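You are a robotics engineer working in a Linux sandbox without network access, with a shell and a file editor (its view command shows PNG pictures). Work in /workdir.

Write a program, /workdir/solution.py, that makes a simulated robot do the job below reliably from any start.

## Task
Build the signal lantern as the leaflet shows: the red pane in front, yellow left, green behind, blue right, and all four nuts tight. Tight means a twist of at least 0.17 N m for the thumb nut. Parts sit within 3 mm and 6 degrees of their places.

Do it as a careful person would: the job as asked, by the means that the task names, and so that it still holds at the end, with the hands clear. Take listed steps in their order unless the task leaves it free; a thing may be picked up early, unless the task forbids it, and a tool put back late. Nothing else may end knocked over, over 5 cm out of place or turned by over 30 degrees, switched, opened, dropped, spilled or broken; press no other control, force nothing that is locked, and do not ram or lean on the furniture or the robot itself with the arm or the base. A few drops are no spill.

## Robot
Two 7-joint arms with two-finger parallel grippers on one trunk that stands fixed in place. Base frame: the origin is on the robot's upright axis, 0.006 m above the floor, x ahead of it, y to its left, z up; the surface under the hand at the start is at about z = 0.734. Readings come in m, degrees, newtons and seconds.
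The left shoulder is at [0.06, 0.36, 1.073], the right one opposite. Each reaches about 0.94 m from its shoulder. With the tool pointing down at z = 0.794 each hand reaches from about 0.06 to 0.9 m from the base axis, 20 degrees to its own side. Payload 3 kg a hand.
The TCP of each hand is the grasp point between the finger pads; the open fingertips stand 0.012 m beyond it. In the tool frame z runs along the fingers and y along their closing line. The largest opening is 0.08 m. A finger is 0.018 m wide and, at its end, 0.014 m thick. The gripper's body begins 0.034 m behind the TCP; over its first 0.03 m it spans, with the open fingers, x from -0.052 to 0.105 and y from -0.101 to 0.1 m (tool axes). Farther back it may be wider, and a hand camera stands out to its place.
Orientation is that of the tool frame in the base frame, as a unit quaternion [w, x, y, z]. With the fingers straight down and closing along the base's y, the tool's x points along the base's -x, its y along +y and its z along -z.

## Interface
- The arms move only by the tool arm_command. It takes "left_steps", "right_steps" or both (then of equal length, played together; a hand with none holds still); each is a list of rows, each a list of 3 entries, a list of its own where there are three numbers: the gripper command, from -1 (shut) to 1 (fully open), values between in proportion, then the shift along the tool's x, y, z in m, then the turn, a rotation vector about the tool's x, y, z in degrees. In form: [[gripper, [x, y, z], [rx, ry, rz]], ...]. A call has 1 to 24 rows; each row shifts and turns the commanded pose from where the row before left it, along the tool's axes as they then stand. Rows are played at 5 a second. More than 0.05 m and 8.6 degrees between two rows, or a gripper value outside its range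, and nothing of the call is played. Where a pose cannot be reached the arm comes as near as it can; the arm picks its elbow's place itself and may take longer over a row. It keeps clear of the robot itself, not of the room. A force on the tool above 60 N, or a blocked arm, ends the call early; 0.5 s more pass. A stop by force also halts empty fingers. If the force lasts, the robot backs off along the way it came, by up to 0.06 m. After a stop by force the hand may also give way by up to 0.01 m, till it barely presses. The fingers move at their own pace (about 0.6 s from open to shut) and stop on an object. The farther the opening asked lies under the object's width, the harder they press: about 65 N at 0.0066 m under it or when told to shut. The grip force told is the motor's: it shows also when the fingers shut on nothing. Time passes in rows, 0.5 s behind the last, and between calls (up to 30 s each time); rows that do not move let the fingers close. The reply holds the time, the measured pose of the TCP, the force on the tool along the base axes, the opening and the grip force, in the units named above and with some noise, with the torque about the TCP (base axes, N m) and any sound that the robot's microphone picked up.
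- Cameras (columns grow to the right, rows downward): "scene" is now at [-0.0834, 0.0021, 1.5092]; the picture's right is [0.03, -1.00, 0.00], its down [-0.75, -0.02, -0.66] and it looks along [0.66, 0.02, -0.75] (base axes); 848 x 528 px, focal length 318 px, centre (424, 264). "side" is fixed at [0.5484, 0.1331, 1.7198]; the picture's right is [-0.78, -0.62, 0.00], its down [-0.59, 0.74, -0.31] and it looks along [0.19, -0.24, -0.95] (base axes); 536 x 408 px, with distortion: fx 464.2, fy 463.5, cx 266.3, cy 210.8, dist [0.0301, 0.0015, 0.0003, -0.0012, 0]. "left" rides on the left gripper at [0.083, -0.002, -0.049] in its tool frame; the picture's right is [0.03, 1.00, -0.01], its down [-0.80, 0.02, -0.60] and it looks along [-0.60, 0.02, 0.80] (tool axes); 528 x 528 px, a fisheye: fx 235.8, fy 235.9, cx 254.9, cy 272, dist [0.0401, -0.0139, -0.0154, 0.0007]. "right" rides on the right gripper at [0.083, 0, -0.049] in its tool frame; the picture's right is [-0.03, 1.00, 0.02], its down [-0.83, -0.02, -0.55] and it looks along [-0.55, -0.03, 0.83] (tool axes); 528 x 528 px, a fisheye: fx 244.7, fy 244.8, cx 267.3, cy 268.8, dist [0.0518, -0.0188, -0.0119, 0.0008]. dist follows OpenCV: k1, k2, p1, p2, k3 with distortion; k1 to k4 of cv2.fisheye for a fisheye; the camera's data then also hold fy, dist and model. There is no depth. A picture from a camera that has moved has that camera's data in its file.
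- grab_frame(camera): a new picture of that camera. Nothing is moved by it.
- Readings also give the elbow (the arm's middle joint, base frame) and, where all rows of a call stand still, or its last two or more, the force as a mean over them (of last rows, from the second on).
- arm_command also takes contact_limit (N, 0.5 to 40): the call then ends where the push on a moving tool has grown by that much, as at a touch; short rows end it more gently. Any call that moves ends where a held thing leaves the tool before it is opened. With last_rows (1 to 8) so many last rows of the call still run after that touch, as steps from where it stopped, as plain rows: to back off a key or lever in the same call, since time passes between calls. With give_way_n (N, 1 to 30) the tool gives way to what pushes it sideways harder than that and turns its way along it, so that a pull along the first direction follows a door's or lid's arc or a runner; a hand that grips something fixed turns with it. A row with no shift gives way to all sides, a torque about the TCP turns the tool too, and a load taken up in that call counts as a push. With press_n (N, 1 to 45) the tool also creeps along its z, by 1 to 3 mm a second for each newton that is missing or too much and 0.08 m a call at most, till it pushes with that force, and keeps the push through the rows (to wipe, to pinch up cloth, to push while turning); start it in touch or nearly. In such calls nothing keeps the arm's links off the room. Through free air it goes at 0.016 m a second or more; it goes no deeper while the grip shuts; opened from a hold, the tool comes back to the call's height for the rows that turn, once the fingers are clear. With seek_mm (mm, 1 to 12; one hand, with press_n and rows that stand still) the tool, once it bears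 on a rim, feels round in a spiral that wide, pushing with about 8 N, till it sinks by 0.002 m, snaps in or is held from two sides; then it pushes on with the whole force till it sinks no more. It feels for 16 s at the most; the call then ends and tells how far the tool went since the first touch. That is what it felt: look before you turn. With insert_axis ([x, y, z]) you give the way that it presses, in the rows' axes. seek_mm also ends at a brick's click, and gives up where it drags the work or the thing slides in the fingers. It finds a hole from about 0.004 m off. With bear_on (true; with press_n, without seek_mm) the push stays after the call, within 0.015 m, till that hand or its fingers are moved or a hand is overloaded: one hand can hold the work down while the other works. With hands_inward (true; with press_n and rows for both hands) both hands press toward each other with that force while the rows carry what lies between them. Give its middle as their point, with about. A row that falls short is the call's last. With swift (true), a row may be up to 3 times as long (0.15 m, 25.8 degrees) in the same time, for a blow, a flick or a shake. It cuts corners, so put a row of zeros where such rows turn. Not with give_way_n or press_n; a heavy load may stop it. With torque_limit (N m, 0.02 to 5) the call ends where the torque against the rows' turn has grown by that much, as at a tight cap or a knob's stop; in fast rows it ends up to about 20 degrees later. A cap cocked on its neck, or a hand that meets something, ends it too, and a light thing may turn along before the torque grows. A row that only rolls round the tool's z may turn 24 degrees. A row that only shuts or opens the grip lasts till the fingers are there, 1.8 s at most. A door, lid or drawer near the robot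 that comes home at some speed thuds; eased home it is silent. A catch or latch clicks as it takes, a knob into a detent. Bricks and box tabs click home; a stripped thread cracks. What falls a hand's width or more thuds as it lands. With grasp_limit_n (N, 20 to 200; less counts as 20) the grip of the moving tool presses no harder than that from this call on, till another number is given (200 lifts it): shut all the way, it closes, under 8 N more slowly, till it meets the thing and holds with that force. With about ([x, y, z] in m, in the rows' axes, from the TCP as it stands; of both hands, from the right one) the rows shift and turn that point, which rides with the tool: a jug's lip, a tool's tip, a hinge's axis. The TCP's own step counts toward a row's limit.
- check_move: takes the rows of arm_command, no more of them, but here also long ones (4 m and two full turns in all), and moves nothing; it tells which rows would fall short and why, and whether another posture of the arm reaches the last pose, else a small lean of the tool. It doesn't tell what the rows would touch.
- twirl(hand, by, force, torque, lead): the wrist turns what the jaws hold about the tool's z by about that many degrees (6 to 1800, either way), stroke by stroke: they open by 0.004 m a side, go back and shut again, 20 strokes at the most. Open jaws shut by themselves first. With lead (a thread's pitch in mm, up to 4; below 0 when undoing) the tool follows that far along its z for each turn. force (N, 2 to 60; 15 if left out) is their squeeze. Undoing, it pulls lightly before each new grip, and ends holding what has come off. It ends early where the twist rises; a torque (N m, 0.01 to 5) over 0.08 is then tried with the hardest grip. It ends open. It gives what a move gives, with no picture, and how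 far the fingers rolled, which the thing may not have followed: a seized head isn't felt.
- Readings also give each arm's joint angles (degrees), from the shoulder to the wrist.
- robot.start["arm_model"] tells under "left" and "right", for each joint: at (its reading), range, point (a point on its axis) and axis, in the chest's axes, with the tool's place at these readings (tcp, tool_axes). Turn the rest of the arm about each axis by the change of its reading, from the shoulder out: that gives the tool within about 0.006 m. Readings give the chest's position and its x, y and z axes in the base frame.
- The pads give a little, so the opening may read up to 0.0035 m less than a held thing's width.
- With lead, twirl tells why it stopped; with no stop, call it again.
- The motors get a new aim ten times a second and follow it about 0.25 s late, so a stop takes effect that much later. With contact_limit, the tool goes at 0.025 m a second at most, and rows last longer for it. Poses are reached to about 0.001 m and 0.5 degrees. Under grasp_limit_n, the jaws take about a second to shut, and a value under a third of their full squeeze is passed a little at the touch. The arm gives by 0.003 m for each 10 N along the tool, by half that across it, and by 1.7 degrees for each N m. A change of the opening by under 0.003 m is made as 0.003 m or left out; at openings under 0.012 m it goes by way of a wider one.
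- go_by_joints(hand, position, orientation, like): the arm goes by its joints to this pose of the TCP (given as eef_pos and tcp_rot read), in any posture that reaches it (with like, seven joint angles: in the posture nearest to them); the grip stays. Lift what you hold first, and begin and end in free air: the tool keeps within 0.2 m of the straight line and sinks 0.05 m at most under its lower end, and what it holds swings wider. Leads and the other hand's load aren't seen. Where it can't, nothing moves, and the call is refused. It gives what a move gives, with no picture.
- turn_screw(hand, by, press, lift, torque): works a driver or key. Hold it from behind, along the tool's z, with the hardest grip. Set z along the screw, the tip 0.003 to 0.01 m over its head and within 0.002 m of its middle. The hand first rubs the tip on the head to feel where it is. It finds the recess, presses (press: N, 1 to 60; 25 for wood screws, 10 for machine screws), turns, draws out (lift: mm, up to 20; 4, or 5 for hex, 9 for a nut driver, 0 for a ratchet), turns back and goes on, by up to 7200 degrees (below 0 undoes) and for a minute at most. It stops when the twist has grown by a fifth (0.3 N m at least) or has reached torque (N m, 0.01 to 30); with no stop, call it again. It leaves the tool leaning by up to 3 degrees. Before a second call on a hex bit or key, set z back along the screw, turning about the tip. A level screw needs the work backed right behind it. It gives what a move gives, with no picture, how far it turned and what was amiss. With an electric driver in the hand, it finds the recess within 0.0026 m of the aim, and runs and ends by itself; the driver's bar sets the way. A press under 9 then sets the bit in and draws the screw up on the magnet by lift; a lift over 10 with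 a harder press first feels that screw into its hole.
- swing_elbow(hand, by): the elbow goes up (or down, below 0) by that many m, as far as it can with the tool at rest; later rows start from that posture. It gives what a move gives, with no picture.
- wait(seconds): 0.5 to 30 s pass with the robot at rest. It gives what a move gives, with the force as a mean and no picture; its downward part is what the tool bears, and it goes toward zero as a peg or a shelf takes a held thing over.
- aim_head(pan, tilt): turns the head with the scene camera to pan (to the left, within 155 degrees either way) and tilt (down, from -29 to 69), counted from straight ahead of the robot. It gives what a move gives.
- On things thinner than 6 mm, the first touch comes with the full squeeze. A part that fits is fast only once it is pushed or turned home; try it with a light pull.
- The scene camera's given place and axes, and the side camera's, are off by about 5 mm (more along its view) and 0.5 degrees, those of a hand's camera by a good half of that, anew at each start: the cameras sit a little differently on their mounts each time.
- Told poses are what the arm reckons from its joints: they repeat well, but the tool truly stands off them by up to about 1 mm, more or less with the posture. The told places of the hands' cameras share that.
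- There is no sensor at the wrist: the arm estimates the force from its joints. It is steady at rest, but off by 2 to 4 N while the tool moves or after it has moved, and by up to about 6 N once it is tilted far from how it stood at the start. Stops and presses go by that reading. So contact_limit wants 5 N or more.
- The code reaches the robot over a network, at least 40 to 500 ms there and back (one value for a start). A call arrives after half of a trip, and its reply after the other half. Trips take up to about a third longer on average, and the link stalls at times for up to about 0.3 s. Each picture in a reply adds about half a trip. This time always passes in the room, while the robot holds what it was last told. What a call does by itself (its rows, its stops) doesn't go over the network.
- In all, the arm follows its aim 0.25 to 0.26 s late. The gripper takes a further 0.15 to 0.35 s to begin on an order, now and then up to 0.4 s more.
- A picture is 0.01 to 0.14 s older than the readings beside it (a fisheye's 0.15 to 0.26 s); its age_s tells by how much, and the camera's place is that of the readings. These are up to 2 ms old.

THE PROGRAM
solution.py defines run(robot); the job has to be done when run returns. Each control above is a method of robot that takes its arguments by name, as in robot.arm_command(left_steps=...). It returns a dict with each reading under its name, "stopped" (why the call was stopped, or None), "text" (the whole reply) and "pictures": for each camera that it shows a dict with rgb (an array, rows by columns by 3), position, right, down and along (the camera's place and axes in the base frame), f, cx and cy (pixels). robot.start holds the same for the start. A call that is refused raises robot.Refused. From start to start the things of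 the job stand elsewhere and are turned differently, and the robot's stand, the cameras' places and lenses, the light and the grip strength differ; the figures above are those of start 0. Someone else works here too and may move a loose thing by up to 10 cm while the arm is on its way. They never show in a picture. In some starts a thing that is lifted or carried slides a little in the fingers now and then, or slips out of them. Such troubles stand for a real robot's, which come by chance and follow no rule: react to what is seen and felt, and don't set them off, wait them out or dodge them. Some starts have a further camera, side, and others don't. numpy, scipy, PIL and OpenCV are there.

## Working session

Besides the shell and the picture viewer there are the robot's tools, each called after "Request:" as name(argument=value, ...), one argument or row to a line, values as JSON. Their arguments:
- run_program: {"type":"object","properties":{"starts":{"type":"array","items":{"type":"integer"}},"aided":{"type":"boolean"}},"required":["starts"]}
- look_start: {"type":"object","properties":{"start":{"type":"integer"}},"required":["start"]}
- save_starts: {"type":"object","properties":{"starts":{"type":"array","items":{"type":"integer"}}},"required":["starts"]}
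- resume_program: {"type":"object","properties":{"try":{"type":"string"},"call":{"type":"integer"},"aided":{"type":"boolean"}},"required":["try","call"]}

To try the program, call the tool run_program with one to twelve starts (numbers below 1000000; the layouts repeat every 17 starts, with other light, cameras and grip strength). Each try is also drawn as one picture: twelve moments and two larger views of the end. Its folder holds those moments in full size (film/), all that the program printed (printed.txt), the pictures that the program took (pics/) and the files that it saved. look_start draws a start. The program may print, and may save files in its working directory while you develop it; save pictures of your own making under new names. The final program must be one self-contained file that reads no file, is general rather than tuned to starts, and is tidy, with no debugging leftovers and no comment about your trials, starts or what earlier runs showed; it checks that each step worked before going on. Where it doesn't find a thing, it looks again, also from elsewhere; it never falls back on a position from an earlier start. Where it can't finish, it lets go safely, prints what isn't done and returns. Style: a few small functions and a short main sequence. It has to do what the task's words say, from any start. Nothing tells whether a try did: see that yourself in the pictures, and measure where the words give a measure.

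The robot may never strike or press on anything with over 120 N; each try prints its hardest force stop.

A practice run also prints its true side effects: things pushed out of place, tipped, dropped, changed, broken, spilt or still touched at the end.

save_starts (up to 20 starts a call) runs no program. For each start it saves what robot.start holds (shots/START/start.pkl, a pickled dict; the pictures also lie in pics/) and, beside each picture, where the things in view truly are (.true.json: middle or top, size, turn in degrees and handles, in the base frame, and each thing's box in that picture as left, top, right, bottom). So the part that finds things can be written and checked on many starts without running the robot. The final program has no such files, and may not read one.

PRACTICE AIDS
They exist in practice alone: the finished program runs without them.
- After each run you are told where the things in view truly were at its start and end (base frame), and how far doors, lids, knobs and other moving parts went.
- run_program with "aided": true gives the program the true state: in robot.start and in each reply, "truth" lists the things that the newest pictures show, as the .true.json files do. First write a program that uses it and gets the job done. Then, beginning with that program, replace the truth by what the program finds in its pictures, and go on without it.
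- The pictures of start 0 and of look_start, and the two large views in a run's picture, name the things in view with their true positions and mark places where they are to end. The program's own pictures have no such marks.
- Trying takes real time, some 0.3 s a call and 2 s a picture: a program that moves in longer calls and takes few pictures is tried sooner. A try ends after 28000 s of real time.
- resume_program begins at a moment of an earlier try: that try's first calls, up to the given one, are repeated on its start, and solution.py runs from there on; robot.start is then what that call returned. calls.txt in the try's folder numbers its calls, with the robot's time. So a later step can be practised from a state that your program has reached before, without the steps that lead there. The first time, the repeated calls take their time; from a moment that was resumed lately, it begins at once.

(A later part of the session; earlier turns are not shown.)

```bash
cd /workdir && cat src/5*.py src/6*.py
```

```text
# ---------------------------------------------------------------- the bench

class Bench:
    """The two hands and what is known of the things on the table."""

    def __init__(self, robot):
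        self.hands = [Hand(robot, "left"), Hand(robot, "right")]
        self.level, self.size = 0.74, MM  # first guesses; calibrate measures both
        self.base = self.rim = None
        self.loose, self.fixed = [], []
        self.fitted, self.tight = [], []  # parts posed in the base's frame, and the tight nuts among them

    def lantern(self):
        if self.base is None:
            return []
        return [self.base] + [part.at(self.base.pose @ part.pose) for part in self.fitted]

    def things(self, but=None):
        return [thing for thing in self.lantern() + self.loose + self.fixed if thing is not but]

    def model(self, name, tilt=0, floor=None):
        """Such a thing, turned about its x and resting at the height floor, or else at its usual one."""
        floor = floor or self.level + KINDS[name].floor * self.size
        thing = Thing(name, KINDS[name].shape, Pose(turn((tilt, 0, 0))), self.size)
        return thing.at(thing.pose.moved((floor - thing.bottom()) * UP - thing.middle() * FLAT))

    def free_places(self, name):
        """The places on the base that still lack such a part."""
        places = [Pose(about_z(yaw), np.array(place) * self.size) for *place, yaw in KINDS[name].places]
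        taken = [part.pose.p for part in self.fitted if part.name == name]
        return [place for place in places if all(norm(place.p - p) > 0.02 for p in taken)]

    def goals(self, name):
        return [self.base.pose @ place for place in self.free_places(name)]

    def slack_nuts(self):
        return [part for part in self.fitted if part.name == "nut" and part not in self.tight]

    def missing(self, name):
        """How many of those things should lie about but are not known."""
        known = [thing.name for thing in self.loose + [hand.held for hand in self.hands if hand.held]]
        return (len(self.free_places(name)) if KINDS[name].places else 1) - known.count(name)

    def replace(self, old, *new):
        self.loose = [*new, *(thing for thing in self.loose if thing is not old)]

    def inside(self, points):
        """How far each point lies within the table's rim."""
        return -(points[..., :2] @ self.rim.equations[:, :2].T + self.rim.equations[:, 2]).max(-1)

    def other(self, hand):
        return self.hands[hand is self.hands[0]]

    def stand_by(self, hand, busy=()):
        """Takes an idle hand to where it watches the lantern, or farther off if a busy place is near."""
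        pose = Pose(pointing_down(-hand.sign * 45), (0.45, hand.sign * 0.62, self.level + 0.3))
        if self.base and not hand.held and all(hand.sign * (p[1] - self.base.pose.p[1]) < 0.085 for p in busy):
            pose = Pose(pointing_down(-hand.sign * 80, 35), self.base.pose.p + (-0.05, hand.sign * 0.27, 0.24))
        if norm(hand.pose.p - pose.p) > 0.02 or norm(turn_of(hand.pose.R.T @ pose.R)) > 5:
            hand.travel(pose, self.level + CRUISE * self.size)

    def bring(self, hand, pose):
        """Takes one hand to the pose, with the other out of the way."""
        self.stand_by(self.other(hand), (hand.pose.p, pose.p))
        hand.travel(hand.within_reach(pose), self.level + CRUISE * self.size)

    def look(self, hand):
        view, other = hand.look(), self.other(hand)
        view.screens.append(other.body(other.pose, other.opening))
        view.balance(self.level)
        return view

    def look_at(self, hand, point, yaw, pitch, slant, height):
        """A picture of the point, seen at slant degrees from the vertical, with the TCP at the height."""
        axes = pointing_down(yaw, pitch)
        camera = axes @ hand.camera
        back = (self.level + height + camera[2] - point[2]) * np.tan(np.radians(slant))
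        place = point - about_z(yaw)[:, 0] * back - camera
        self.bring(hand, hand.within_reach(Pose(axes, (*place[:2], self.level + height)), 0.02))
        return self.look(hand)

    def overview(self, hand, attempt=0):
        """Pictures of that hand's half of the table; each attempt takes them from elsewhere."""
        shift, yaw = ((0, 0), (0.13, 40), (-0.1, -25))[attempt % 3]
        return [self.look_at(hand, np.array([x + shift, hand.sign * y, self.level]), -hand.sign * yaw, -12, 0, 0.3)
                for x, y in ((0.61, 0.12), (0.56, 0.31))]

    def find(self, guesses, views, count, others, tile=0.03):
        """Up to count things which the pictures show besides the others; guesses are pairs of model and area."""
        kind = KINDS[guesses[0][0].name]
        likely = [entry for model, area in guesses for entry in search(model, views, others, area, tile)[:4 + 3 * count]]
        found = []
        for score, thing in sorted((rated(thing, shown, others) for _, thing, shown in likely), key=lambda r: -r[0]):
            core = thing.point(kind.core.mean(0))[None]
            if all(other.distance(core)[0] > (6 * MM if thing.stands() else 0) for other in others + found):
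                DBG('cand', thing.name, round(score, 2), thing.middle(), round(yaw_of(thing.pose.R)), TRUTH(thing), level=2 if len(found) <= count and score > .5 else 9)
                if score > 0.6:
                    found.append(faced(thing, views)[0] if kind.mark else thing)
        return found[:count]

    def find_base(self, views):
        """Each picture is fitted alone, as the table's height and the kit's size are not yet known."""
        fits = [refine(thing, [view], (), (6, 6, 12, 0, 0, 5))
                for view in views for _, thing, _ in search(self.model("base"), [view], (), AREA)[:5]]
        base, score = max(fits, key=LAST, default=(None, 0))
        if score < 0.65:
            raise Trouble("the base is not to be seen")
        return base

    def calibrate(self, first, views):
        """Measures the cameras' seats, the table's height and the kit's size on the base."""
        def unpack(x):
            base = Thing("base", first.shape, first.pose.moved(x[:3] * MM, x[3] * UP), first.size * (1 + x[4]))
            return base, {hand: Pose(turn(x[k + 3:k + 6]), x[k:k + 3] * MM) for hand, k in zip(self.hands, (5, 11))}

        def sightings(x):
            base, errors = unpack(x)
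            return [(view.corrected(errors[hand]), base, ()) for hand in self.hands for view in views[hand]]

        base, x = first, None
        for hand in (None, *self.hands[::-1]):
            for yaw, pitch, slant in ((-30, 12, 40), (45, -22, 12), (90, 12, 40), (150, -5, 28)) if hand else ():
                views[hand].append(self.look_at(hand, base.point(50 * UP), -hand.sign * yaw, pitch, slant, 0.18))
            x, edges = fit(sightings, [8, 8, 15, 5, 0.05] + [2, 2, 3, 0.3, 0.3, 0.3] * 2, (10, 7, 5, 3, 2, 1.5, 1.5), x)
            base, errors = unpack(x)
            self.level, self.size = base.pose.p[2], base.size
        base, lead = faced(base, [view for view, _, _ in sightings(x)])
        DBG('calib', x, base.pose.p * 1000, self.size * 127000, [round(agreement([e]), 2) for e in edges], lead, TRUTH(base))
        if agreement(edges) < 0.68 or lead < 0.2:
            raise Trouble("the pictures of the base do not agree")
        self.base = base
        for hand, error in errors.items():
            hand.camera_error = error

    def note_parts(self, views, floors=()):
        """Searches for the missing things: as they are laid out, and as they may lie on the floors after a fall."""
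        for name, kind in KINDS.items():
            if name != "base" and self.missing(name) > 0:
                guesses = [(self.model(name, tilt, floor), area) for tilt in kind.falls for floor, area in floors]
                self.loose += self.find([(self.model(name), AREA), *guesses], views, self.missing(name), self.things())

    def floors(self):
        """The height and area of each top on which a fallen part can lie."""
        tops = [thing.point(KINDS[thing.name].top * UP) for thing in self.lantern() + self.loose if KINDS[thing.name].top]
        return [(self.level, AREA), *((top[2], around(top, 0.11)) for top in tops if top[2] > self.level + 0.01)]

    def survey(self, attempt):
        wide = {hand: self.overview(hand, attempt) for hand in self.hands}
        self.calibrate(self.find_base([views[0] for views in wide.values()]), {hand: wide[hand][:1] for hand in wide})
        views = [view.corrected(hand.camera_error) for hand in wide for view in wide[hand]]
        self.fixed, self.rim = [find_leaflet(views, self.level)], ConvexHull(find_table(views, self.level))
        self.note_parts(views)


# ---------------------------------------------------------------- choosing a grip

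@dataclasses.dataclass
class Plan:
    """A way to take a part: stance is its pose in the grip against its pose at rest, grip the tool's against that."""

    effort: float = np.inf
    part: Thing = None
    goals: list = ()
    hand: Hand = None
    stance: Pose = None
    grip: Pose = None

    def __lt__(self, other):
        return self.effort < other.effort


def twins(pose, step):
    """The pose turned about its z in steps; a step of 0 stands for any turn."""
    return [pose @ Pose(about_z(yaw)) for yaw in range(0, 360, step or 15)]


def likest(poses, pose):
    return min(poses, key=lambda other: norm(turn_of(other.R.T @ pose.R)))


def open_width(part, room):
    return KINDS[part.name].width * part.size + 2 * room


def finger_room(part):
    """The room that each finger leaves beside a part that is about to be taken."""
    return (8 + 2.5 * KINDS[part.name].play) * MM


def grips(part, slant):
    """(cost, lean of the part, tool pose in the part's frame) for the ways to hold it, the plainest first."""
    kind = KINDS[part.name]
    yaws = range(0, kind.same, kind.repeat) if kind.same else (0,)
    leans = range(-kind.play, kind.play + 1, 3) if part.stands() else (0,)
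    options = itertools.product(yaws, range(-slant, slant + 1, 8), leans, kind.sides)
    return sorted([(abs(pitch) / 10 + abs(lean) / 2 + abs(x) / 12, Pose(turn((lean, 0, 0))),
                    Pose(pointing_down(yaw, pitch), np.array([x, 0, kind.hold + abs(pitch) / 20]) * part.size))
                   for yaw, pitch, lean, x in options], key=FIRST)


def turning_grips(part):
    """The same for a fallen part: from all round, and with as much lean as it rocks back from when set down."""
    kind, middle = KINDS[part.name], part.local(part.middle())[2]
    options = []
    for lean, pitch in itertools.product(sorted({0, -kind.rock, kind.rock}, key=abs), range(-176, 177, 8)):
        pivot = Pose(None, (middle + (kind.hold - 7 - middle) * np.sign(116 - abs(pitch))) * part.size * UP)
        options.append((abs(lean) / 9, pivot @ Pose(turn((0, lean, 0))) @ pivot.inverse(),
                        pivot @ Pose(pointing_down(0, pitch)) @ Pose(None, -9 * MM * UP)))
    return options


def strain(hand, tool, rise):
    """How awkward that pose of the tool is for the arm; infinite if it cannot get there from rise above."""
    if abs(tool.R[2, 0]) > 0.84 or not hand.reaches(tool) or not hand.reaches(tool.raised(rise)):
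        return np.inf
    slope = 8 * (1 + tool.R[2, 2]) ** 2 + 4 * abs(tool.R[2, 1] * tool.R[2, 2])
    return slope + (hand.heading(tool)[1] / 120) ** 2 + max(0, 0.03 - hand.spare(tool)) / 0.015


def crowding(bench, body, others):
    """How close the gripper comes to the other things; infinite if it is blocked."""
    points = body.point(body.shape.frame)
    if np.any(bench.inside(points[points[:, 2] < bench.level + 0.7 * MM]) > -0.01):
        return np.inf
    gap = body.gap([thing for thing in others if thing.distance(body.pose.p[None])[0] < 0.17])
    return max(0, 0.012 - gap) / 0.003 if gap > 2 * MM else np.inf


def easiest(bench, hand, part, grip, poses, room, rise):
    """(effort, pose) for that pose of the part, or twin of it, in which it is held most easily by the grip."""
    options = [(strain(hand, twin @ grip, rise), twin) for pose in poses for twin in twins(pose, KINDS[part.name].same)]
    body, others = hand.body(Pose(), open_width(part, room)), bench.things(but=part)
    best = (np.inf, None)
    for cost, pose in sorted(options, key=FIRST):
        if cost < best[0]:
            cost += max(crowding(bench, body.at((pose @ grip).raised(height)), others) for height in (0, 0.045))
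        if cost < best[0] and hand.gets_to(pose @ grip):
            best = (cost, pose)
    return best


def easiest_goal(bench, hand, part, grip, goals):
    return easiest(bench, hand, part, grip, goals, 4 * MM, (KINDS[part.name].entry + 25) * part.size)


def plan_grip(bench, part, goals, options):
    """The easiest way to take the part to one of the goals by one of the grips."""
    ends = [part.pose] if part.stands() or 180 in KINDS[part.name].falls else [part.pose, part.flipped().pose]
    best = Plan()
    for (cost, lean, grip), hand in itertools.product(options, bench.hands):
        if cost < best.effort - 0.3:
            taking, twin = easiest(bench, hand, part, lean @ grip, ends, finger_room(part), 0.03)
            if cost + taking < best.effort - 0.3:
                effort = cost + taking + easiest_goal(bench, hand, part, grip, goals)[0]
                best = min(best, Plan(effort, part, goals, hand, part.pose.inverse() @ twin @ lean, grip))
    DBG('plan', part.name, round(best.effort, 1), round(tilt_of(part.pose.R)), '->', round(tilt_of(goals[0].R)), round(goals[0].p[2] - bench.level, 3))
    return best


def free_spots(bench, part, tilt=0, reserved=()):
    """For each hand a pose of the part, turned about its x, on a roomy spot of the table."""
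    spots = grid((0.42, -0.46), (0.7, 0.47), 0.02, bench.level + 5 * MM).reshape(-1, 3)
    gaps = [bench.inside(spots), *(thing.distance(spots) for thing in [*bench.things(but=part), *reserved])]
    room, rest = np.min(gaps, axis=0).clip(max=0.14), bench.model(part.name, tilt, bench.level).pose
    best = {hand: spots[np.argmax(room - 0.1 * norm(spots[:, :2] - (0.55, 0.2 * hand.sign)))] for hand in bench.hands}
    return [Pose(about_z(90 - 135 * hand.sign), spot * FLAT) @ rest for hand, spot in best.items()]


def plan_move(bench, part):
    """The next move of a loose part: into the lantern if a grip suits that, or else to a free spot."""
    kind = KINDS[part.name]
    if part.stands() or part.name in PANES:
        plan = plan_grip(bench, part, bench.goals(part.name), grips(part, kind.slant))
        tilt, options = 0, grips(part, 48)
    else:
        tilt, options = 90, turning_grips(part)
        plan = plan_grip(bench, part, free_spots(bench, part), options)
    if plan.effort < 7 or part.name in PANES:
        return plan
    goals = free_spots(bench, part, tilt)
    if any(norm((goal.p - part.pose.p) * FLAT) < 0.03 for goal in goals) and plan.hand:
        return plan
    detour = plan_grip(bench, part, goals, options)
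    return min(plan, dataclasses.replace(detour, effort=detour.effort + 3))


def building_site(bench):
    """Where to slide the base so that both hands can work on it, and the light parts that lie in the way."""
    base, others = bench.base, bench.things(but=bench.base)
    spots = np.concatenate([[base.pose.p], grid((0.46, -0.2), (0.72, 0.21), 0.01, bench.level).reshape(-1, 3)])
    plate = base.point(grid((-PLATE, -PLATE), (PLATE + 1, PLATE + 1), PLATE / 3, 2).reshape(-1, 3))
    track = np.linspace(0, spots - spots[0], 9)[1:, :, None] + plate
    gaps = np.array([thing.distance(track.reshape(-1, 3)).reshape(track.shape[:3]).min(-1) for thing in others])
    way = norm(spots - spots[0])
    light = np.array([thing.name in ("roof", "candle", "nut") for thing in others])
    blocking = ((gaps.min(1) < 0.01) | light[:, None] & (gaps[:, -1] < 0.028)) & (way > 0)
    room = np.where(blocking, 1, gaps[:, -1]).min(0)
    spare = np.array([min(hand.spare(Pose(pointing_down(0), p + 0.24 * UP)) for hand in bench.hands) for p in spots])
    cramped, stretched = np.maximum(0.07 - room, 0) / 0.03, np.maximum(0.11 - spare, 0) / 0.015
    best = np.argmin(cramped ** 2 + stretched ** 2 + way / 0.2 + (way > 0) + np.where(light, 5, 1000) @ blocking)
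    return spots[best], list(itertools.compress(others, blocking[:, best]))


def route(start, goal, toll, stride=0.02):
    """Poses by which an oblong thing slides from start to the goal, along the goal's y at last, or else toward it."""
    def left(pose):
        return np.abs([*(goal.outer((0, -0.06, 0)) - pose.p)[:2] / stride, wrap(yaw_of(goal.R.T @ pose.R), 180) / 15])

    steps = np.vstack([np.eye(3, dtype=int), -np.eye(3, dtype=int)])
    queue, tried, trails = [(0, 0, (0, 0, 0))], {(0, 0, 0)}, {(0, 0, 0): [start]}
    while queue and len(tried) < 4000:
        _, spent, last = heapq.heappop(queue)
        if left(trails[last][-1]).max() <= 1:
            return trails[last] + [likest(twins(goal.raised(start.p[2] - goal.p[2]), 180), trails[last][-1])]
        for node in set(map(tuple, steps + last)) - tried:
            tried.add(node)
            pose = start.moved(stride * FLAT * node, 15 * UP * node)
            cost = spent + 1 + toll(pose)
            if cost < np.inf:
                trails[node] = trails[last] + [pose]
                heapq.heappush(queue, (cost + 2 * left(pose).sum() + norm(left(pose)), cost, node))
    return min(trails.values(), key=lambda trail: left(trail[-1]).sum())
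```

```bash
cd /workdir && cat src/7*.py dev/dbg.py
```

```text
# ---------------------------------------------------------------- taking and setting down

def spot(bench, part, views, others, radius=0.02):
    """The part as the pictures show it now, within radius of where it was last seen; else None."""
    kind = KINDS[part.name]
    ends = [part, part.flipped()] if 180 in kind.falls else [part]
    scores = [rated(end, views, others) for end in ends]
    score, seen = max(scores, key=FIRST)
    DBG('spot', part.name, [s for s, _ in scores], (seen.middle() - part.middle()) * 1000, TRUTH(seen))
    if score > 0.8:
        return seen
    guesses = [(bench.model(part.name, tilt, part.bottom()), around(part.middle(), radius)) for tilt in {0, *kind.falls}]
    for near in bench.find(guesses, views, 1, others, radius / 3):
        return part.at(likest(twins(near.pose, kind.repeat), part.pose))
    return None


def confirm(bench, hand, part, tool, radius=0.02):
    """Looks at a loose part from that pose of the tool; notes and gives it as it lies now."""
    hand.width = 0.08
    bench.bring(hand, tool)
    seen = spot(bench, part, [bench.look(hand)], bench.things(but=part), radius)
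    if seen is None:
        raise Trouble(f"the {part.name} is no longer where it was")
    bench.replace(part, seen)
    return seen


def find_lantern(bench, views):
    """Finds the lantern again by its roof or, while that is not on, by its base."""
    top = next((part for part in bench.lantern() if part.name == "roof"), bench.base)
    seen = spot(bench, top, views, [thing for thing in bench.things() if thing.name != top.name], 0.12)
    if seen:
        turned, lead = faced(seen, views)
        seen = turned if top is bench.base and lead > 0.5 else seen
        bench.base = bench.base.at(seen.pose @ top.pose.inverse() @ bench.base.pose)


def grips_it(hand, part):
    width = open_width(part, 0)
    return 0.8 * width - 1.5 * MM < hand.opening < width + 4 * MM


def check_hold(hand):
    part = hand.held
    if not grips_it(hand, part):
        hand.held = None
        raise Trouble(f"the {part.name} is not in the {hand.side} hand")


def take(bench, plan):
    """Grips the part and lifts it a little. If it is seen to have shifted, only notes that."""
    part, hand, grip = plan.part, plan.hand, plan.stance @ plan.grip
    DBG('take', part.name, hand.side, round(hand.heading(part.pose @ grip)[1]), 180 - tilt_of((part.pose @ grip).R), hand.spare(part.pose @ grip), 'lean', tilt_of(plan.stance.R), plan.grip.p[0])
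    back = -(part.pose @ grip).R[:, 2] if part.name in PANES and not part.stands() else UP
    over = (part.pose @ grip).moved(0.055 * back)
    if part.name in PANES:  # from straight behind only its edge would show
        over = max((over @ Pose(None, (0, y, 0)) for y in (-0.035, 0.035)), key=lambda p: hand.spare(p) + 9 * p.p[2])
    seen = confirm(bench, hand, part, over)
    if norm(seen.pose.p - part.pose.p) > 6 * MM or norm(turn_of(seen.pose.R.T @ part.pose.R)) > 10:
        return False
    hand.jaws(open_width(part, finger_room(part)))
    hand.go(hand.within_reach((seen.pose @ grip).moved(0.05 * back)))
    hand.settle((seen.pose @ grip).moved(0.027 * back), 0.5 * MM)
    if not hand.feel(hand.aim.moved(-0.027 * back), 0.025, 8):
        raise Trouble(f"the fingers met something beside the {part.name}")
    hand.jaws(0, grasp_limit_n=40)
    hand.play(hand.pause(3))
    hand.held = part.at(plan.grip.inverse())
    check_hold(hand)
    bench.replace(seen)
    hand.feel(hand.aim.raised(0.028), 0.025, 40)
    check_hold(hand)
    return True


def release(hand, part):
    hand.jaws(open_width(part, 4 * MM))
    hand.held = None
    if not hand.feel(hand.aim.raised(0.025), 0.025, 10):
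        raise Trouble(f"the fingers do not come off the {part.name}")
    hand.go(hand.within_reach(hand.aim.raised(0.03)), speed=0.1)


def choose_goal(bench, hand, goals):
    cost, goal = easiest_goal(bench, hand, hand.held, hand.held.pose.inverse(), goals)
    if cost == np.inf:
        raise Trouble(f"the {hand.held.name} cannot be placed as it sits in the hand")
    return goal


def set_down(bench, hand, goals):
    """Puts the held part on the table at the easiest of the goals."""
    part, goal = hand.held, choose_goal(bench, hand, goals)
    tool = goal @ part.pose.inverse()
    bench.bring(hand, tool.raised(0.06))
    check_hold(hand)
    if hand.feel(tool.raised(0.01), 0.025, 8):
        hand.feel(tool.raised(-0.008), 0.008, 6)
    check_hold(hand)
    DBG('set down', part.name, (hand.pose.p - tool.p) * 1000, 180 - tilt_of(tool.R))
    if hand.pose.p[2] - tool.p[2] > 0.014:
        raise Trouble(f"something is in the way under the {part.name}")
    bench.replace(None, part.at(goal))
    release(hand, part)


def draw_base(bench, site):
    """Hooks shut fingers into the base's ring and draws it toward the site, as far as the gripper has room."""
    base, others = bench.base, bench.things(but=bench.base)
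    shifts, options = np.linspace(0, site - base.pose.p, 7), []
    for hand, yaw, pitch, lean in itertools.product(bench.hands, QUARTERS, (0, -6, 6), (0, -15, 15)):
        hook = base.pose @ Pose(pointing_down(yaw, pitch, lean), (PLATE_TOP * base.size + 17 * MM) * UP)
        cost = strain(hand, hook, 0.03)
        if cost < np.inf:
            costs = np.maximum.accumulate([crowding(bench, hand.body(hook.moved(s), 0), others) for s in shifts])
            options += [(cost + costs[k] - 2 * k, hand, hook, shifts[k]) for k in range(1, len(shifts))]
    cost, hand, hook, shift = min(options, key=FIRST, default=(np.inf,) * 4)
    if cost == np.inf:
        raise Trouble("no hand can get at the base")
    DBG('draw', hand.side, cost, hand.spare(hook), shift)
    hand.width = 0
    bench.bring(hand, hook.raised(0.1))
    if hand.feel(hook, 0.025, 8):
        hand.feel(hook.moved(shift + 7 * MM * unit(shift)), 0.02, 35)
        hand.feel(hand.aim.moved(-7 * MM * unit(shift)), 0.02, 35)
    hand.feel(hand.within_reach(hand.aim.raised(0.06)), 0.025, 15)
    hand.width = 0.08


def make_room(bench):
    """Slides the base to where both hands can work on it, unless it stands there already."""
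    for _ in range(8):
        base, (site, in_the_way) = bench.base, building_site(bench)
        DBG('site', site, base.pose.p, [part.name for part in in_the_way])
        if norm(site - base.pose.p) < 0.015:
            return
        if in_the_way:
            part, track = in_the_way[0], [base.at(Pose(base.pose.R, p)) for p in np.linspace(base.pose.p, site, 4)]
            carry_out(bench, plan_grip(bench, part, free_spots(bench, part, 0, track), grips(part, 48)), part.name)
        else:
            draw_base(bench, site)
            hand = min(bench.hands, key=lambda hand: norm(hand.pose.p - site))
            bench.base = base.at(base.pose.moved((hand.pose.p - base.pose.p) * FLAT))
            find_lantern(bench, [bench.look_at(hand, bench.base.point(50 * UP), 0, 0, 30, 0.2)])
    raise Trouble("the base cannot be moved to where it can be worked on")


def overhang(bench, hand, pane):
    """A berth near the table's corner at which a flat pane juts out so that it can be taken by its faces."""
    view = bench.look_at(hand, np.array([0.44, hand.sign * 0.58, bench.level]), -hand.sign * 45, -25, 0, 0.2)
    known, seen = bench.rim.points, find_table([view], bench.level)
    bench.rim = ConvexHull(np.vstack([known[hand.sign * known[:, 1] < 0.3], seen]))
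    corner, berths = seen[np.argmax(seen @ (-1, hand.sign))], []
    for x, y in ((0, -0.07), (0, -0.14), (0.07, 0), (0.14, 0)):
        point = corner + (x, hand.sign * y)
        *outward, offset = max(bench.rim.equations, key=lambda line: line @ (*point, 1))
        point -= np.multiply(outward, point @ outward + offset + 8 * MM)
        berths.append(Pose(about_z(np.degrees(np.arctan2(-outward[0], outward[1]))), (*point, bench.level)))
    flat = bench.model(pane.name, 90, bench.level)
    plans = [plan_grip(bench, flat.at(berth.raised(-bench.level) @ flat.pose), bench.goals(pane.name), grips(pane, 24))
             for berth in berths]
    DBG('side', corner, [(*berth.p[:2], yaw_of(berth.R)) for berth in berths])
    if min(plans).hand is None:
        raise Trouble(f"the {pane.name} pane cannot be taken at the table's rim")
    return berths[np.argmin([plan.effort for plan in plans])]


def slide_free(bench, part):
    """Slides a fallen part under the fingertips: a pane to the table's rim, any other into the open."""
    others, opening = bench.things(but=part), 0.045 * (part.name in PANES)
    top = 2 * part.middle()[2] - part.bottom() - part.pose.p[2]

    def effort(hand, touch, berth):
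        return strain(hand, berth @ touch, 0.03) + 2 * crowding(bench, hand.body(berth @ touch, opening), others)

    touches = [Pose(pointing_down(yaw, pitch), top * UP) @ Pose(None, (-9 * MM * np.sign(pitch), 0, -0.012))
               for yaw in range(0, 360, 15) for pitch in (0, -20, 20, -40)]
    hand, touch = min(itertools.product(bench.hands, touches), key=lambda pair: effort(*pair, part.berth()))
    if effort(hand, touch, part.berth()) == np.inf:
        raise Trouble(f"no hand can get at the {part.name}")
    end = overhang(bench, hand, part) if part.name in PANES else free_spots(bench, part)[bench.hands.index(hand)]
    part = confirm(bench, hand, part, (part.berth() @ touch).raised(0.09))
    start = part.berth()
    rest, margin = start.inverse() @ part.pose, min(0.04, bench.inside(start.p))

    def toll(berth):
        if bench.inside(berth.p) < margin:
            return np.inf
        return effort(hand, touch, berth) / 3 + max(0, 0.015 - part.at(berth @ rest).gap(others)) / MM

    way = route(start, end @ Pose(None, (0, -0.06, 0)), toll)
    DBG('route', np.array([(*pose.p[:2] * 1000, yaw_of(pose.R)) for pose in way]).round().tolist().__repr__(), hand.side, 180 - tilt_of(touch.R))
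    if len(way) < 2:
        raise Trouble(f"there is no way to slide the {part.name}")
    hand.width = opening
    hand.go((start @ touch).raised(0.04))
    hand.feel((start @ touch).raised(-4 * MM), 0.012, 6)
    rows = [row for berth in way[2:-2:2] + way[-2:] for row in hand.rows_to(berth @ touch, 0.05, 4)]
    hand.play(hand.pause(3) + rows, press_n=10, insert_axis=(-touch.R[2]).tolist())
    berth, flat = hand.pose @ touch.inverse(), bench.model(part.name, round(tilt_of(part.pose.R)), bench.level)
    slid = flat.at(Pose(about_z(yaw_of(berth.R)), berth.p * FLAT) @ flat.pose)
    bench.replace(part, slid)
    hand.go(hand.pose.raised(0.03), speed=0.05)
    confirm(bench, hand, slid, hand.pose.raised(0.06), 0.05)


def carry_out(bench, plan, name):
    """Takes the part and, unless it is bound for the lantern, sets it down again."""
    if plan.hand is None:
        raise Trouble(f"no {name} is to be seen that a hand can get at")
    if take(bench, plan) and plan.part.at(plan.goals[0]).bottom() < bench.level + 5 * MM:
        set_down(bench, plan.hand, plan.goals)


def fetch(bench, name):
    """The hand that has taken such a part, in a grip that suits its place."""
    for _ in range(9):
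        for hand in bench.hands:
            if hand.held and hand.held.name == name and hand.held.pose.R[2, 2] < -0.7:
                return hand
            if hand.held:
                put_aside(bench, hand)
        parts = [part for part in bench.loose if part.name == name]
        plan = min((plan_move(bench, part) for part in parts), default=Plan())
        if plan.hand is None and not all(part.stands() for part in parts):
            slide_free(bench, min(parts, key=Thing.stands))
        else:
            carry_out(bench, plan, name)
    raise Trouble(f"no grip on the {name} suits its place")


def put_aside(bench, hand):
    set_down(bench, hand, [goal for tilt in {0, *KINDS[hand.held.name].falls} for goal in free_spots(bench, hand.held, tilt)])


import pickle, time
np.set_printoptions(precision=3, suppress=True, linewidth=220)
_LOG = open('log.txt', 'w')
_STATE = {'n': 0, 'views': [], 'calls': 0, 'bench': None, 'robot': None, 'snaps': {}}
def DBG(*a, level=1):
    if level < 9:
        print('[%d]' % _STATE['calls'], *[round(float(v), 4) if isinstance(v, (float, np.floating)) else (np.array(v) if isinstance(v, list) else v) for v in a], file=_LOG, flush=True)
class _Spy:
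    def __init__(s, robot): s._r = robot; s.start = robot.start; s.Refused = robot.Refused
    def __getattr__(s, name):
        f = getattr(s._r, name)
        def call(**kw):
            _STATE['calls'] += 1
            r = f(**kw)
            if name == 'grab_frame':
                _STATE['pic'] = r
                _STATE['truth'] = (r.get('truth') or []) + (_STATE.get('truth', []) if _STATE.get('last') == _STATE['calls'] - 1 else []); _STATE['last'] = _STATE['calls']
            elif name == 'check_move':
                if 'fall short' in r['text']: DBG('   . check', r['text'][r['text'].find('('):][:90])
            elif name != 'wait':
                side = kw.get('hand') or ('left' if 'left_steps' in kw else 'right')
                opts = {k: v for k, v in kw.items() if not k.endswith('steps')}
                extra = [l for l in r['text'].split('\n') if not l.startswith(('t:', 'left_', 'right_', 'chest', 'head pan', 'left joints', 'right joints'))]
                if opts or extra or r['stopped']:
                    DBG('   .', name, side, opts, 'p', np.array(r[side + '_eef_pos']) * 1000, 'F', r[side + '_ft_force'], 'T', r[side + '_ft_torque'], 'w', r[side + '_opening'], r[side + '_grip_force'], ' | '.join(extra).replace('the force on the tool changed by as much as was asked; the commanded pose now lies on the row\'s line, as far along as the tool got', 'TOUCH'))
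            return r
        return call
_look = Hand.look
def _spy_look(self):
    v = _look(self); r = _STATE['pic']; b = _STATE['bench']
    P = lambda p: (p.R, p.p)
    rec = dict(pic=r['pictures'][self.side], side=self.side, tool=P(self.pose), opening=self.opening, error=P(self.camera_error), truth=r.get('truth'),
               held=self.held and (self.held.name, P(self.held.pose)), call=_STATE['calls'])
    if b is not None:
        rec.update(level=b.level, size=b.size, base=b.base and P(b.base.pose), loose=[(t.name, P(t.pose)) for t in b.loose], fixed=[(P(t.pose), t.shape.boxes) for t in b.fixed], rim=b.rim and b.rim.points[b.rim.vertices],
                   fitted=[(t.name, P(t.pose)) for t in b.fitted], hands=[dict(error=P(h.camera_error), camera=h.camera, width=h.width, aim=P(h.aim), held=h.held and (h.held.name, P(h.held.pose))) for h in b.hands])
    rec['pic'] = {k: x for k, x in rec['pic'].items() if k != 'rgb'}
    rec['png'] = cv2.imencode('.png', r['pictures'][self.side]['rgb'])[1]
    pickle.dump(rec, open('v%04d.pkl' % _STATE['calls'], 'wb'))
    return v
Hand.look = _spy_look
_init = Bench.__init__
def _spy_init(self, robot):
    _init(self, robot if isinstance(robot, _Spy) else _Spy(robot)); _STATE['bench'] = self
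Bench.__init__ = _spy_init
def TRUTH(thing):
    T = _STATE.get('truth') or []
    c = thing.point((0, 0, {'base': 64, 'roof': 36.15, 'candle': 26.45, 'post': 50.5, 'nut': 7.15}.get(thing.name, 49.5)))
    T = sorted([t for t in T if thing.name in t['name'] and 'rack' not in t['name']], key=lambda t: norm(c - t['centre']))
    return 'vs truth %s yaw %.1f/%s tilt %.1f/%s' % (((c - T[0]['centre']) * 1000).round(1), yaw_of(thing.pose.R), T[0]['yaw'], tilt_of(thing.pose.R), T[0]['tilt']) if T else ''
```

```bash
cd /workdir && cat src/8*.py src/9*.py; cat dev/x1.py; cat dev/ed.py
```

```text
# ---------------------------------------------------------------- fitting a part

def seat(held, x):
    """The held part shifted and turned in the tool's frame."""
    return held.at(Pose(turn(x[3:6]), np.multiply(x[:3], MM)) @ held.pose)


def seat_spread(held):
    return (3, 0.5, 3, 0.4, 4, 0.4) if held.name in ("post", *PANES) else (3, 0.5, 3, 1, 4, 3)


def follow_slide(bench, hand, views):
    """Finds the held part again, which may have slid or swung between the pads."""
    held, others = hand.held, bench.things()

    def tried(start):
        slid = seat(held, start)
        x, edges = fit(lambda x: [(view, held.at(hand.pose @ seat(slid, x).pose), others) for view in views],
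                       seat_spread(held), (6, 4, 2.5, 1.5))
        return agreement(edges) - 0.07 * any(start), seat(slid, x)

    options = [tried((x, 0, z, 0, pitch, 0)) for x in (0, -5, 5) for z in (0, 7) for pitch in (0, -7, 7, -14, 14)]
    score, hand.held = max(options, key=FIRST)
    DBG('slide', options[0][0], score, (hand.held.point(KINDS[held.name].hold * UP) - held.point(KINDS[held.name].hold * UP)) * 1000, turn_of(hand.held.pose.R @ held.pose.R.T))


def sight(bench, hand):
    """Measures the lantern, and the held part against it, with the cameras of both hands."""
    own, second = bench.look(hand), bench.look(bench.other(hand))
    if hand.held:
        check_hold(hand)
        follow_slide(bench, hand, [own, second])
    held, base = hand.held, bench.base

    def sightings(x):
        bench.base = base.at(base.pose.moved(x[6:9] * MM, x[9] * UP))
        hand.held = held and seat(held, x)
        things = [*([hand.load()] if held else []), *bench.lantern()]
        return [(view, thing, [other for other in things + bench.loose if other is not thing])
                for thing in things for view in (own, second.shifted(x[10:] * MM))
                if thing is things[0] or thing.name in ("base", "post", "roof")]

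    x, edges = fit(sightings, [*seat_spread(held or base), 2, 2, 0.5, 1.5, 1, 1, 1], (6, 4, 2.5, 1.5, 1.5))
    DBG('sight', x.round(2), round(agreement(edges[2 if held else 0:]), 2), [round(agreement([e]), 2) for e in edges])
    DBG('     base', TRUTH(bench.base), '| held', held and TRUTH(hand.load()))
    if agreement(edges[2 if held else 0:]) < 0.45:
        bench.base = base
        raise Trouble("the lantern is no longer where it was")
    return [own, second.shifted(x[10:] * MM)]


def see_play(bench, views):
    """Measures how the posts and the roof sit within their play."""
    things = bench.things() + [hand.load() for hand in bench.hands if hand.held]
    for index, part in enumerate(things[1:1 + len(bench.fitted)]):
        if part.name in ("post", "roof"):
            others = [thing for thing in things if thing is not part]
            seen, score = refine(part, views, others, (0.15, 0.15, 0.1, 0, 0, 1.5), (4, 2.5, 1.5, 1.5))
            bench.fitted[index] = part.at(bench.base.pose.inverse() @ seen.pose)
            DBG('     play', part.name, round(score, 2), bench.fitted[index].pose.p / bench.size, wrap(yaw_of(bench.fitted[index].pose.R), 90))


def between_posts(bench, place):
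    """A pane's place, lined up with the grooves of its two posts."""
    ends = []
    for end in place.outer(np.array([(-40, 0, 100), (40, 0, 100)]) * bench.size):
        post = min((part for part in bench.fitted if part.name == "post"), key=lambda part: norm(part.pose.p - end))
        ends.append(min(post.point(circle(9, 101, 4)), key=lambda groove: norm(groove - end)))
    way, middle = ends[1] - ends[0], (ends[0] + ends[1]) / 2
    return Pose(about_z(np.degrees(np.arctan2(way[1], way[0]))), (*middle[:2], place.p[2]))


def lower(hand, home):
    """Lowers the hand by touch toward the height home: slowly where its part enters and where it lands."""
    kind = KINDS[hand.held.name]
    entered = max(kind.entry * hand.held.size - 5 * MM, 3 * MM)
    for height, speed, extra in ((entered, 0.005, 0), (3 * MM, 0.02, 3), (-kind.push * 0.6 * MM, 0.005, 0)):
        drop = hand.aim.p[2] - home - height
        if drop > 0.1 * MM and not hand.feel(hand.aim.raised(-drop), speed, kind.push + extra):
            break
    check_hold(hand)


def insert(bench, hand):
    """Lowers the held part into a free place of the lantern, and gives that place."""
    name = hand.held.name
    entry = KINDS[name].entry * bench.size
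    place = bench.base.pose.inverse() @ choose_goal(bench, hand, bench.goals(name))

    def tool(height=0.0):
        exact = between_posts(bench, place) if name in PANES else place
        return (bench.base.pose @ exact @ hand.held.pose.inverse()).raised(height)

    def is_home(attempt):
        DBG('home?', name, (hand.pose.p - tool().p) * 1000)
        return -3 * MM < hand.pose.p[2] - tool().p[2] < (1.5 + 0.2 * attempt) * MM

    bench.bring(hand, tool(entry + 0.025))
    bench.stand_by(bench.other(hand))
    sight(bench, hand)
    for attempt, (x, y) in enumerate([(0, 0), (0, 0), (MM, 0), (-MM, 0), (0, MM), (0, -MM)]):
        hand.go(tool(entry + 6 * MM), speed=0.05)
        views = sight(bench, hand)
        if name in PANES:
            see_play(bench, views)
        hand.settle(tool(entry + 2 * MM) @ Pose(None, (x, y, 0)))
        lower(hand, tool().p[2])
        if not is_home(attempt):
            sight(bench, hand)
        if not is_home(attempt):
            lower(hand, tool().p[2])
        if is_home(attempt):
            return place
        hand.feel(hand.aim.raised(tool(entry + 6 * MM).p[2] - hand.aim.p[2]), 0.02, 40)
    raise Trouble(f"the {name} does not go into its place")


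def is_fitted(bench, part, views):
    """Whether the pictures show the part, which is posed in the base's frame."""
    others = [other.at(bench.base.pose @ other.pose) for other in bench.fitted if other is not part]
    score, seen = rated(part.at(bench.base.pose @ part.pose), views, [bench.base, *others, *bench.loose])
    DBG('fitted?', part.name, score, (seen.pose.p - bench.base.pose.outer(part.pose.p)) * 1000, [0], TRUTH(seen))
    return score > 0.4


def fit_part(bench, name):
    hand = fetch(bench, name)
    place = insert(bench, hand)
    bench.fitted.append(hand.held.at(place))
    release(hand, hand.held)
    hand.width = 0.08
    hand.go(hand.within_reach(hand.aim.raised(max(bench.level + 0.16 - hand.aim.p[2], 0.01))), speed=0.1)
    views = sight(bench, hand)
    if not is_fitted(bench, bench.fitted[-1], views):
        raise Trouble(f"the {name} is not seen in its place")
    see_play(bench, views)


# ---------------------------------------------------------------- tightening a nut

def nut_grip(bench, nut, angle):
    """The tool's pose on a fitted nut, turned by angle from where its back is toward the chimney."""
    stud = bench.base.pose.outer(nut.point(KINDS["nut"].hold * UP))
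    x, y, _ = bench.base.pose.p - stud
    return Pose(pointing_down(np.degrees(np.arctan2(y, x)) + angle), stud)


def reach_nut(bench, nut):
    """Sets the open jaws of a hand round the nut. Gives the hand, and the angles between which it can turn."""
    angles = {hand: [angle for angle in range(54, -55, -6) if hand.reaches(nut_grip(bench, nut, angle))]
              for hand in bench.hands}
    hand = max(angles, key=lambda hand: len(angles[hand]) - abs(hand.heading(nut_grip(bench, nut, 0))[1]) / 200)
    if len(angles[hand]) < 10:
        raise Trouble("no hand can turn the nut")
    first, last = angles[hand][0], angles[hand][-1]
    DBG('tighten', hand.side, first, last, hand.heading(nut_grip(bench, nut, 0))[1])
    hand.width = 0.08
    bench.bring(hand, nut_grip(bench, nut, first).raised(0.04))
    bench.stand_by(bench.other(hand))
    sight(bench, hand)
    hand.width = open_width(nut, 6 * MM)
    hand.go(nut_grip(bench, nut, first).raised(0.015), speed=0.05)
    if not hand.feel(nut_grip(bench, nut, first), 0.02, 8):
        raise Trouble("the fingers met something beside the nut")
    return hand, first, last


def regrip(hand, nut, tool):
    """Lets go of the nut, turns back to the pose of the tool and grips it again."""
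    hand.width = open_width(nut, 6 * MM)
    rows = hand.pause(1) + hand.rolls(turn_of(hand.aim.R.T @ tool.R)[2], 23) + hand.rows_to(tool, 0.02) + hand.pause(1)
    hand.width = 0
    if not hand.play(rows + hand.pause(2), grasp_limit_n=40) or not grips_it(hand, nut):
        raise Trouble("the nut is not on its stud")


def nip_up(hand, nut):
    """Turns the nut on a little with the hardest grip, and gives the twist that it has borne.

    The arm's reading drifts with every move, so the twist is measured by how far it falls as the jaws open.
    """
    hand.jaws(0, grasp_limit_n=200)
    hand.play(hand.rolls(9, 3))
    loaded = hand.twist
    hand.jaws(open_width(nut, 4 * MM))
    DBG('twists', loaded - hand.twist, hand.twist)
    return loaded - hand.twist


def tighten(bench, nut):
    """Runs the nut down its stud stroke by stroke, and nips it up where it begins to resist."""
    hand, first, last = reach_nut(bench, nut)
    sweep, seated = first - last, ROOF_TOP * nut.size
    surplus = 0.0  # by how much the twists that were measured add up to more than is asked
    for turned in range(0, 4000, sweep):
        regrip(hand, nut, nut_grip(bench, nut, first))
        pace = 22 if nut.pose.p[2] > seated + 1.5 * MM else 12
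        if hand.play(hand.rows_to(hand.aim.raised(-0.7 * MM), 0.02) + hand.rolls(sweep, pace), torque_limit=0.3):
            nut.pose = nut.pose.raised(max(-PITCH * sweep / 360, seated - nut.pose.p[2]))
            if turned < 2700:
                continue
        regrip(hand, nut, nut_grip(bench, nut, first))
        for _ in range(6):
            surplus += max(nip_up(hand, nut) - 1.15 * TIGHT, 0)
            if surplus > 0.1:
                DBG('tight', turned)
                bench.tight.append(nut)
                release(hand, nut)
                hand.jaws(0.08)
                return find_lantern(bench, [bench.look(hand), bench.look(bench.other(hand))])
    raise Trouble("the nut does not get tight")


# ---------------------------------------------------------------- the job

def withdraw(bench):
    """Raises both hands; one that holds no part opens a little first."""
    for hand in bench.hands:
        hand.jaws(0 if hand.held else hand.opening + 8 * MM)
        rise = bench.level + CRUISE * bench.size - hand.pose.p[2]
        if rise > 0.02:
            hand.aim = hand.pose
            hand.feel(hand.within_reach(hand.pose.raised(rise)), 0.025, 30)
        if not (hand.held and grips_it(hand, hand.held)):
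            hand.held, hand.width = None, 0.08


def review_lantern(bench):
    """Checks whether the last part is really in its place, and whether the next has dropped into its own."""
    views = [bench.look_at(hand, bench.base.point(80 * UP), -hand.sign * yaw, 0, 35, 0.25)
             for hand in bench.hands[::-1] for yaw in (30, 120)]
    find_lantern(bench, views)
    if bench.fitted and not is_fitted(bench, bench.fitted[-1], views):
        bench.fitted.pop()
    for name in ORDER[len(bench.fitted):][:1]:
        parts = [bench.model(name).at(place) for place in bench.free_places(name)]
        bench.fitted += [part for part in parts if bench.missing(name) > 0 and is_fitted(bench, part, views)][:1]


def look_again(bench, attempt):
    """Checks all that is known against new pictures, and searches for what is missing."""
    withdraw(bench)
    if bench.rim is not None:
        views = [view for hand in bench.hands for view in bench.overview(hand, attempt)]
        review_lantern(bench)
        seen = [rated(thing, nearest(views, thing.pose.p), bench.things(but=thing)) for thing in bench.loose]
        DBG('again', [(thing.name, round(float(score), 2)) for score, thing in seen].__repr__())
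        bench.loose = [thing for score, thing in seen if score > 0.65]
        bench.note_parts(views, bench.floors())


def persist(bench, step, *arguments):
    """Does a step; where it goes wrong, looks again and starts it anew."""
    for attempt in itertools.count():
        try:
            if attempt:
                look_again(bench, attempt - 1)
            return step(*arguments)
        except Trouble as trouble:
            DBG('TROUBLE', trouble)
            if attempt == 4:
                raise
            print(f"Trying again: {trouble}.")


def build_up_to(bench, count):
    """Sees to it that the first count parts of the leaflet are fitted, and that the nuts among them are tight."""
    while len(bench.fitted) < count or bench.slack_nuts():
        if bench.slack_nuts():
            tighten(bench, bench.slack_nuts()[0])
        else:
            fit_part(bench, ORDER[len(bench.fitted)])


def let_go(bench):
    """Sets down what is still held, and takes the hands away from the work."""
    withdraw(bench)
    for hand in bench.hands:
        if hand.held:
            put_aside(bench, hand)
    for hand in bench.hands:
        bench.stand_by(hand, [hand.shoulder])


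def run(robot):
    bench = Bench(robot)
    attempts = itertools.count()
    try:
        persist(bench, lambda: bench.survey(next(attempts)))
        persist(bench, make_room, bench)
        for count in range(1, len(ORDER) + 1):
            persist(bench, build_up_to, bench, count)
        print("The lantern is built and its nuts are tight.")
    except (Trouble, robot.Refused) as trouble:
        print(f"Not done: {trouble}. Still to be fitted: {', '.join(ORDER[len(bench.fitted):]) or 'nothing'}.",
              f"Nuts that are not tight: {ORDER.count('nut') - len(bench.tight)}.")
    try:
        let_go(bench)
    except (Trouble, robot.Refused) as trouble:
        print(f"The hands are not clear: {trouble}.")


def drop(bench, hand, k, tilt=0):
    goal = choose_goal(bench, hand, bench.goals(hand.held.name)) @ hand.held.pose.inverse()
    bench.stand_by(bench.other(hand), (hand.pose.p, goal.p))
    z = bench.level + CRUISE * bench.size
    a, b = (hand.within_reach(p.raised(z - p.p[2])) for p in (hand.aim, goal))
    up = hand.rows_to(a, 0.13); rows = hand.rows_to(b, 0.13); n = max(0, len(up) + int(k * len(rows)) - 1); rows = up + rows
    for row in rows[n:n + 2]:
        row[0] = max(open_width(hand.held, 2 * MM), 0.0125) / 0.04 - 1
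    hand.play(rows); hand.jaws(0); hand.play(hand.pause(5))
    DBG('DROPPED', hand.held.name)

def truth_of(bench, name):
    DBG('TRUE', [(t['centre'], t['yaw'], t['tilt']) for t in _STATE.get('truth', []) if name in t['name'] and 'rack' not in t['name']].__repr__())

def recover(bench, name, others):
    try:
        look_again(bench, 0); truth_of(bench, name)
        keep = [t for t in bench.loose if t.name == name and any(norm(t.pose.p - o.pose.p) < 0.008 for o in others)]
        for t in keep: t.name = name + ' '
        KINDS[name + ' '] = KINDS[name]
        missing = bench.missing
        bench.missing = lambda n: 0 if n.endswith(' ') else missing(n) - (len([t for t in bench.loose if t.name == name + ' ']) if n == name else 0)
        hand = persist(bench, fetch, bench, name)
        bench.look(hand); DBG('RECOVERED', name, TRUTH(hand.load()))
        if name not in PANES: set_down(bench, hand, free_spots(bench, hand.held))
    except Trouble as t:
        DBG('FAILED', name, t)
    bench.__dict__.pop('missing', None); KINDS.pop(name + ' ', None)
    for t in bench.loose: t.name = t.name.strip()

def run(robot):
    bench = Bench(robot); bench.survey(0); persist(bench, make_room, bench)
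    for name in ('nut', 'candle'):
        try:
            part = min((t for t in bench.loose if t.name == name), key=lambda t: t.pose.p[0])
            others = [t for t in bench.loose if t.name == name and t is not part]
            for tilt in (90, 180):
                for _ in range(3):
                    plan = plan_grip(bench, part, free_spots(bench, part, tilt), turning_grips(part))
                    carry_out(bench, plan, name); part = bench.loose[0]
                    if abs(tilt_of(part.pose.R) - tilt) < 10: break
            bench.replace(part)
        except Trouble as t:
            DBG('SETUP FAILED', t)
        recover(bench, name, others)
    for name in ('post', 'yellow'):
        hand = persist(bench, fetch, bench, name)
        others = [t for t in bench.loose if t.name == name]
        drop(bench, hand, 0.45)
        recover(bench, name, others)
import re
def sub(f,a,b):
    f='/workdir/'+f; s=open(f).read(); assert s.count(a)==1,(f,a,s.count(a)); open(f,'w').write(s.replace(a,b))
def func(f,name,new):
    """replace a top-level function (or delete it if new is empty)"""
    f='/workdir/'+f; s=open(f).read()
    m=re.search(r'^def %s\(.*?(?=^def |^class |^# ---|^@|\Z)'%name,s,re.S|re.M); assert m,name
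    open(f,'w').write(s[:m.start()]+(new.strip('\n')+'\n\n\n' if new else '')+s[m.end():])
def meth(f,name,new):
    f='/workdir/'+f; s=open(f).read()
    m=re.search(r'^    def %s\(.*?\n(?=\n    def |\n    @|\n\n|\n?\Z)'%name,s,re.S|re.M); assert m,name
    open(f,'w').write(s[:m.start()]+(new.strip('\n')+'\n' if new else '')+s[m.end()+(0 if new else 1):])
```

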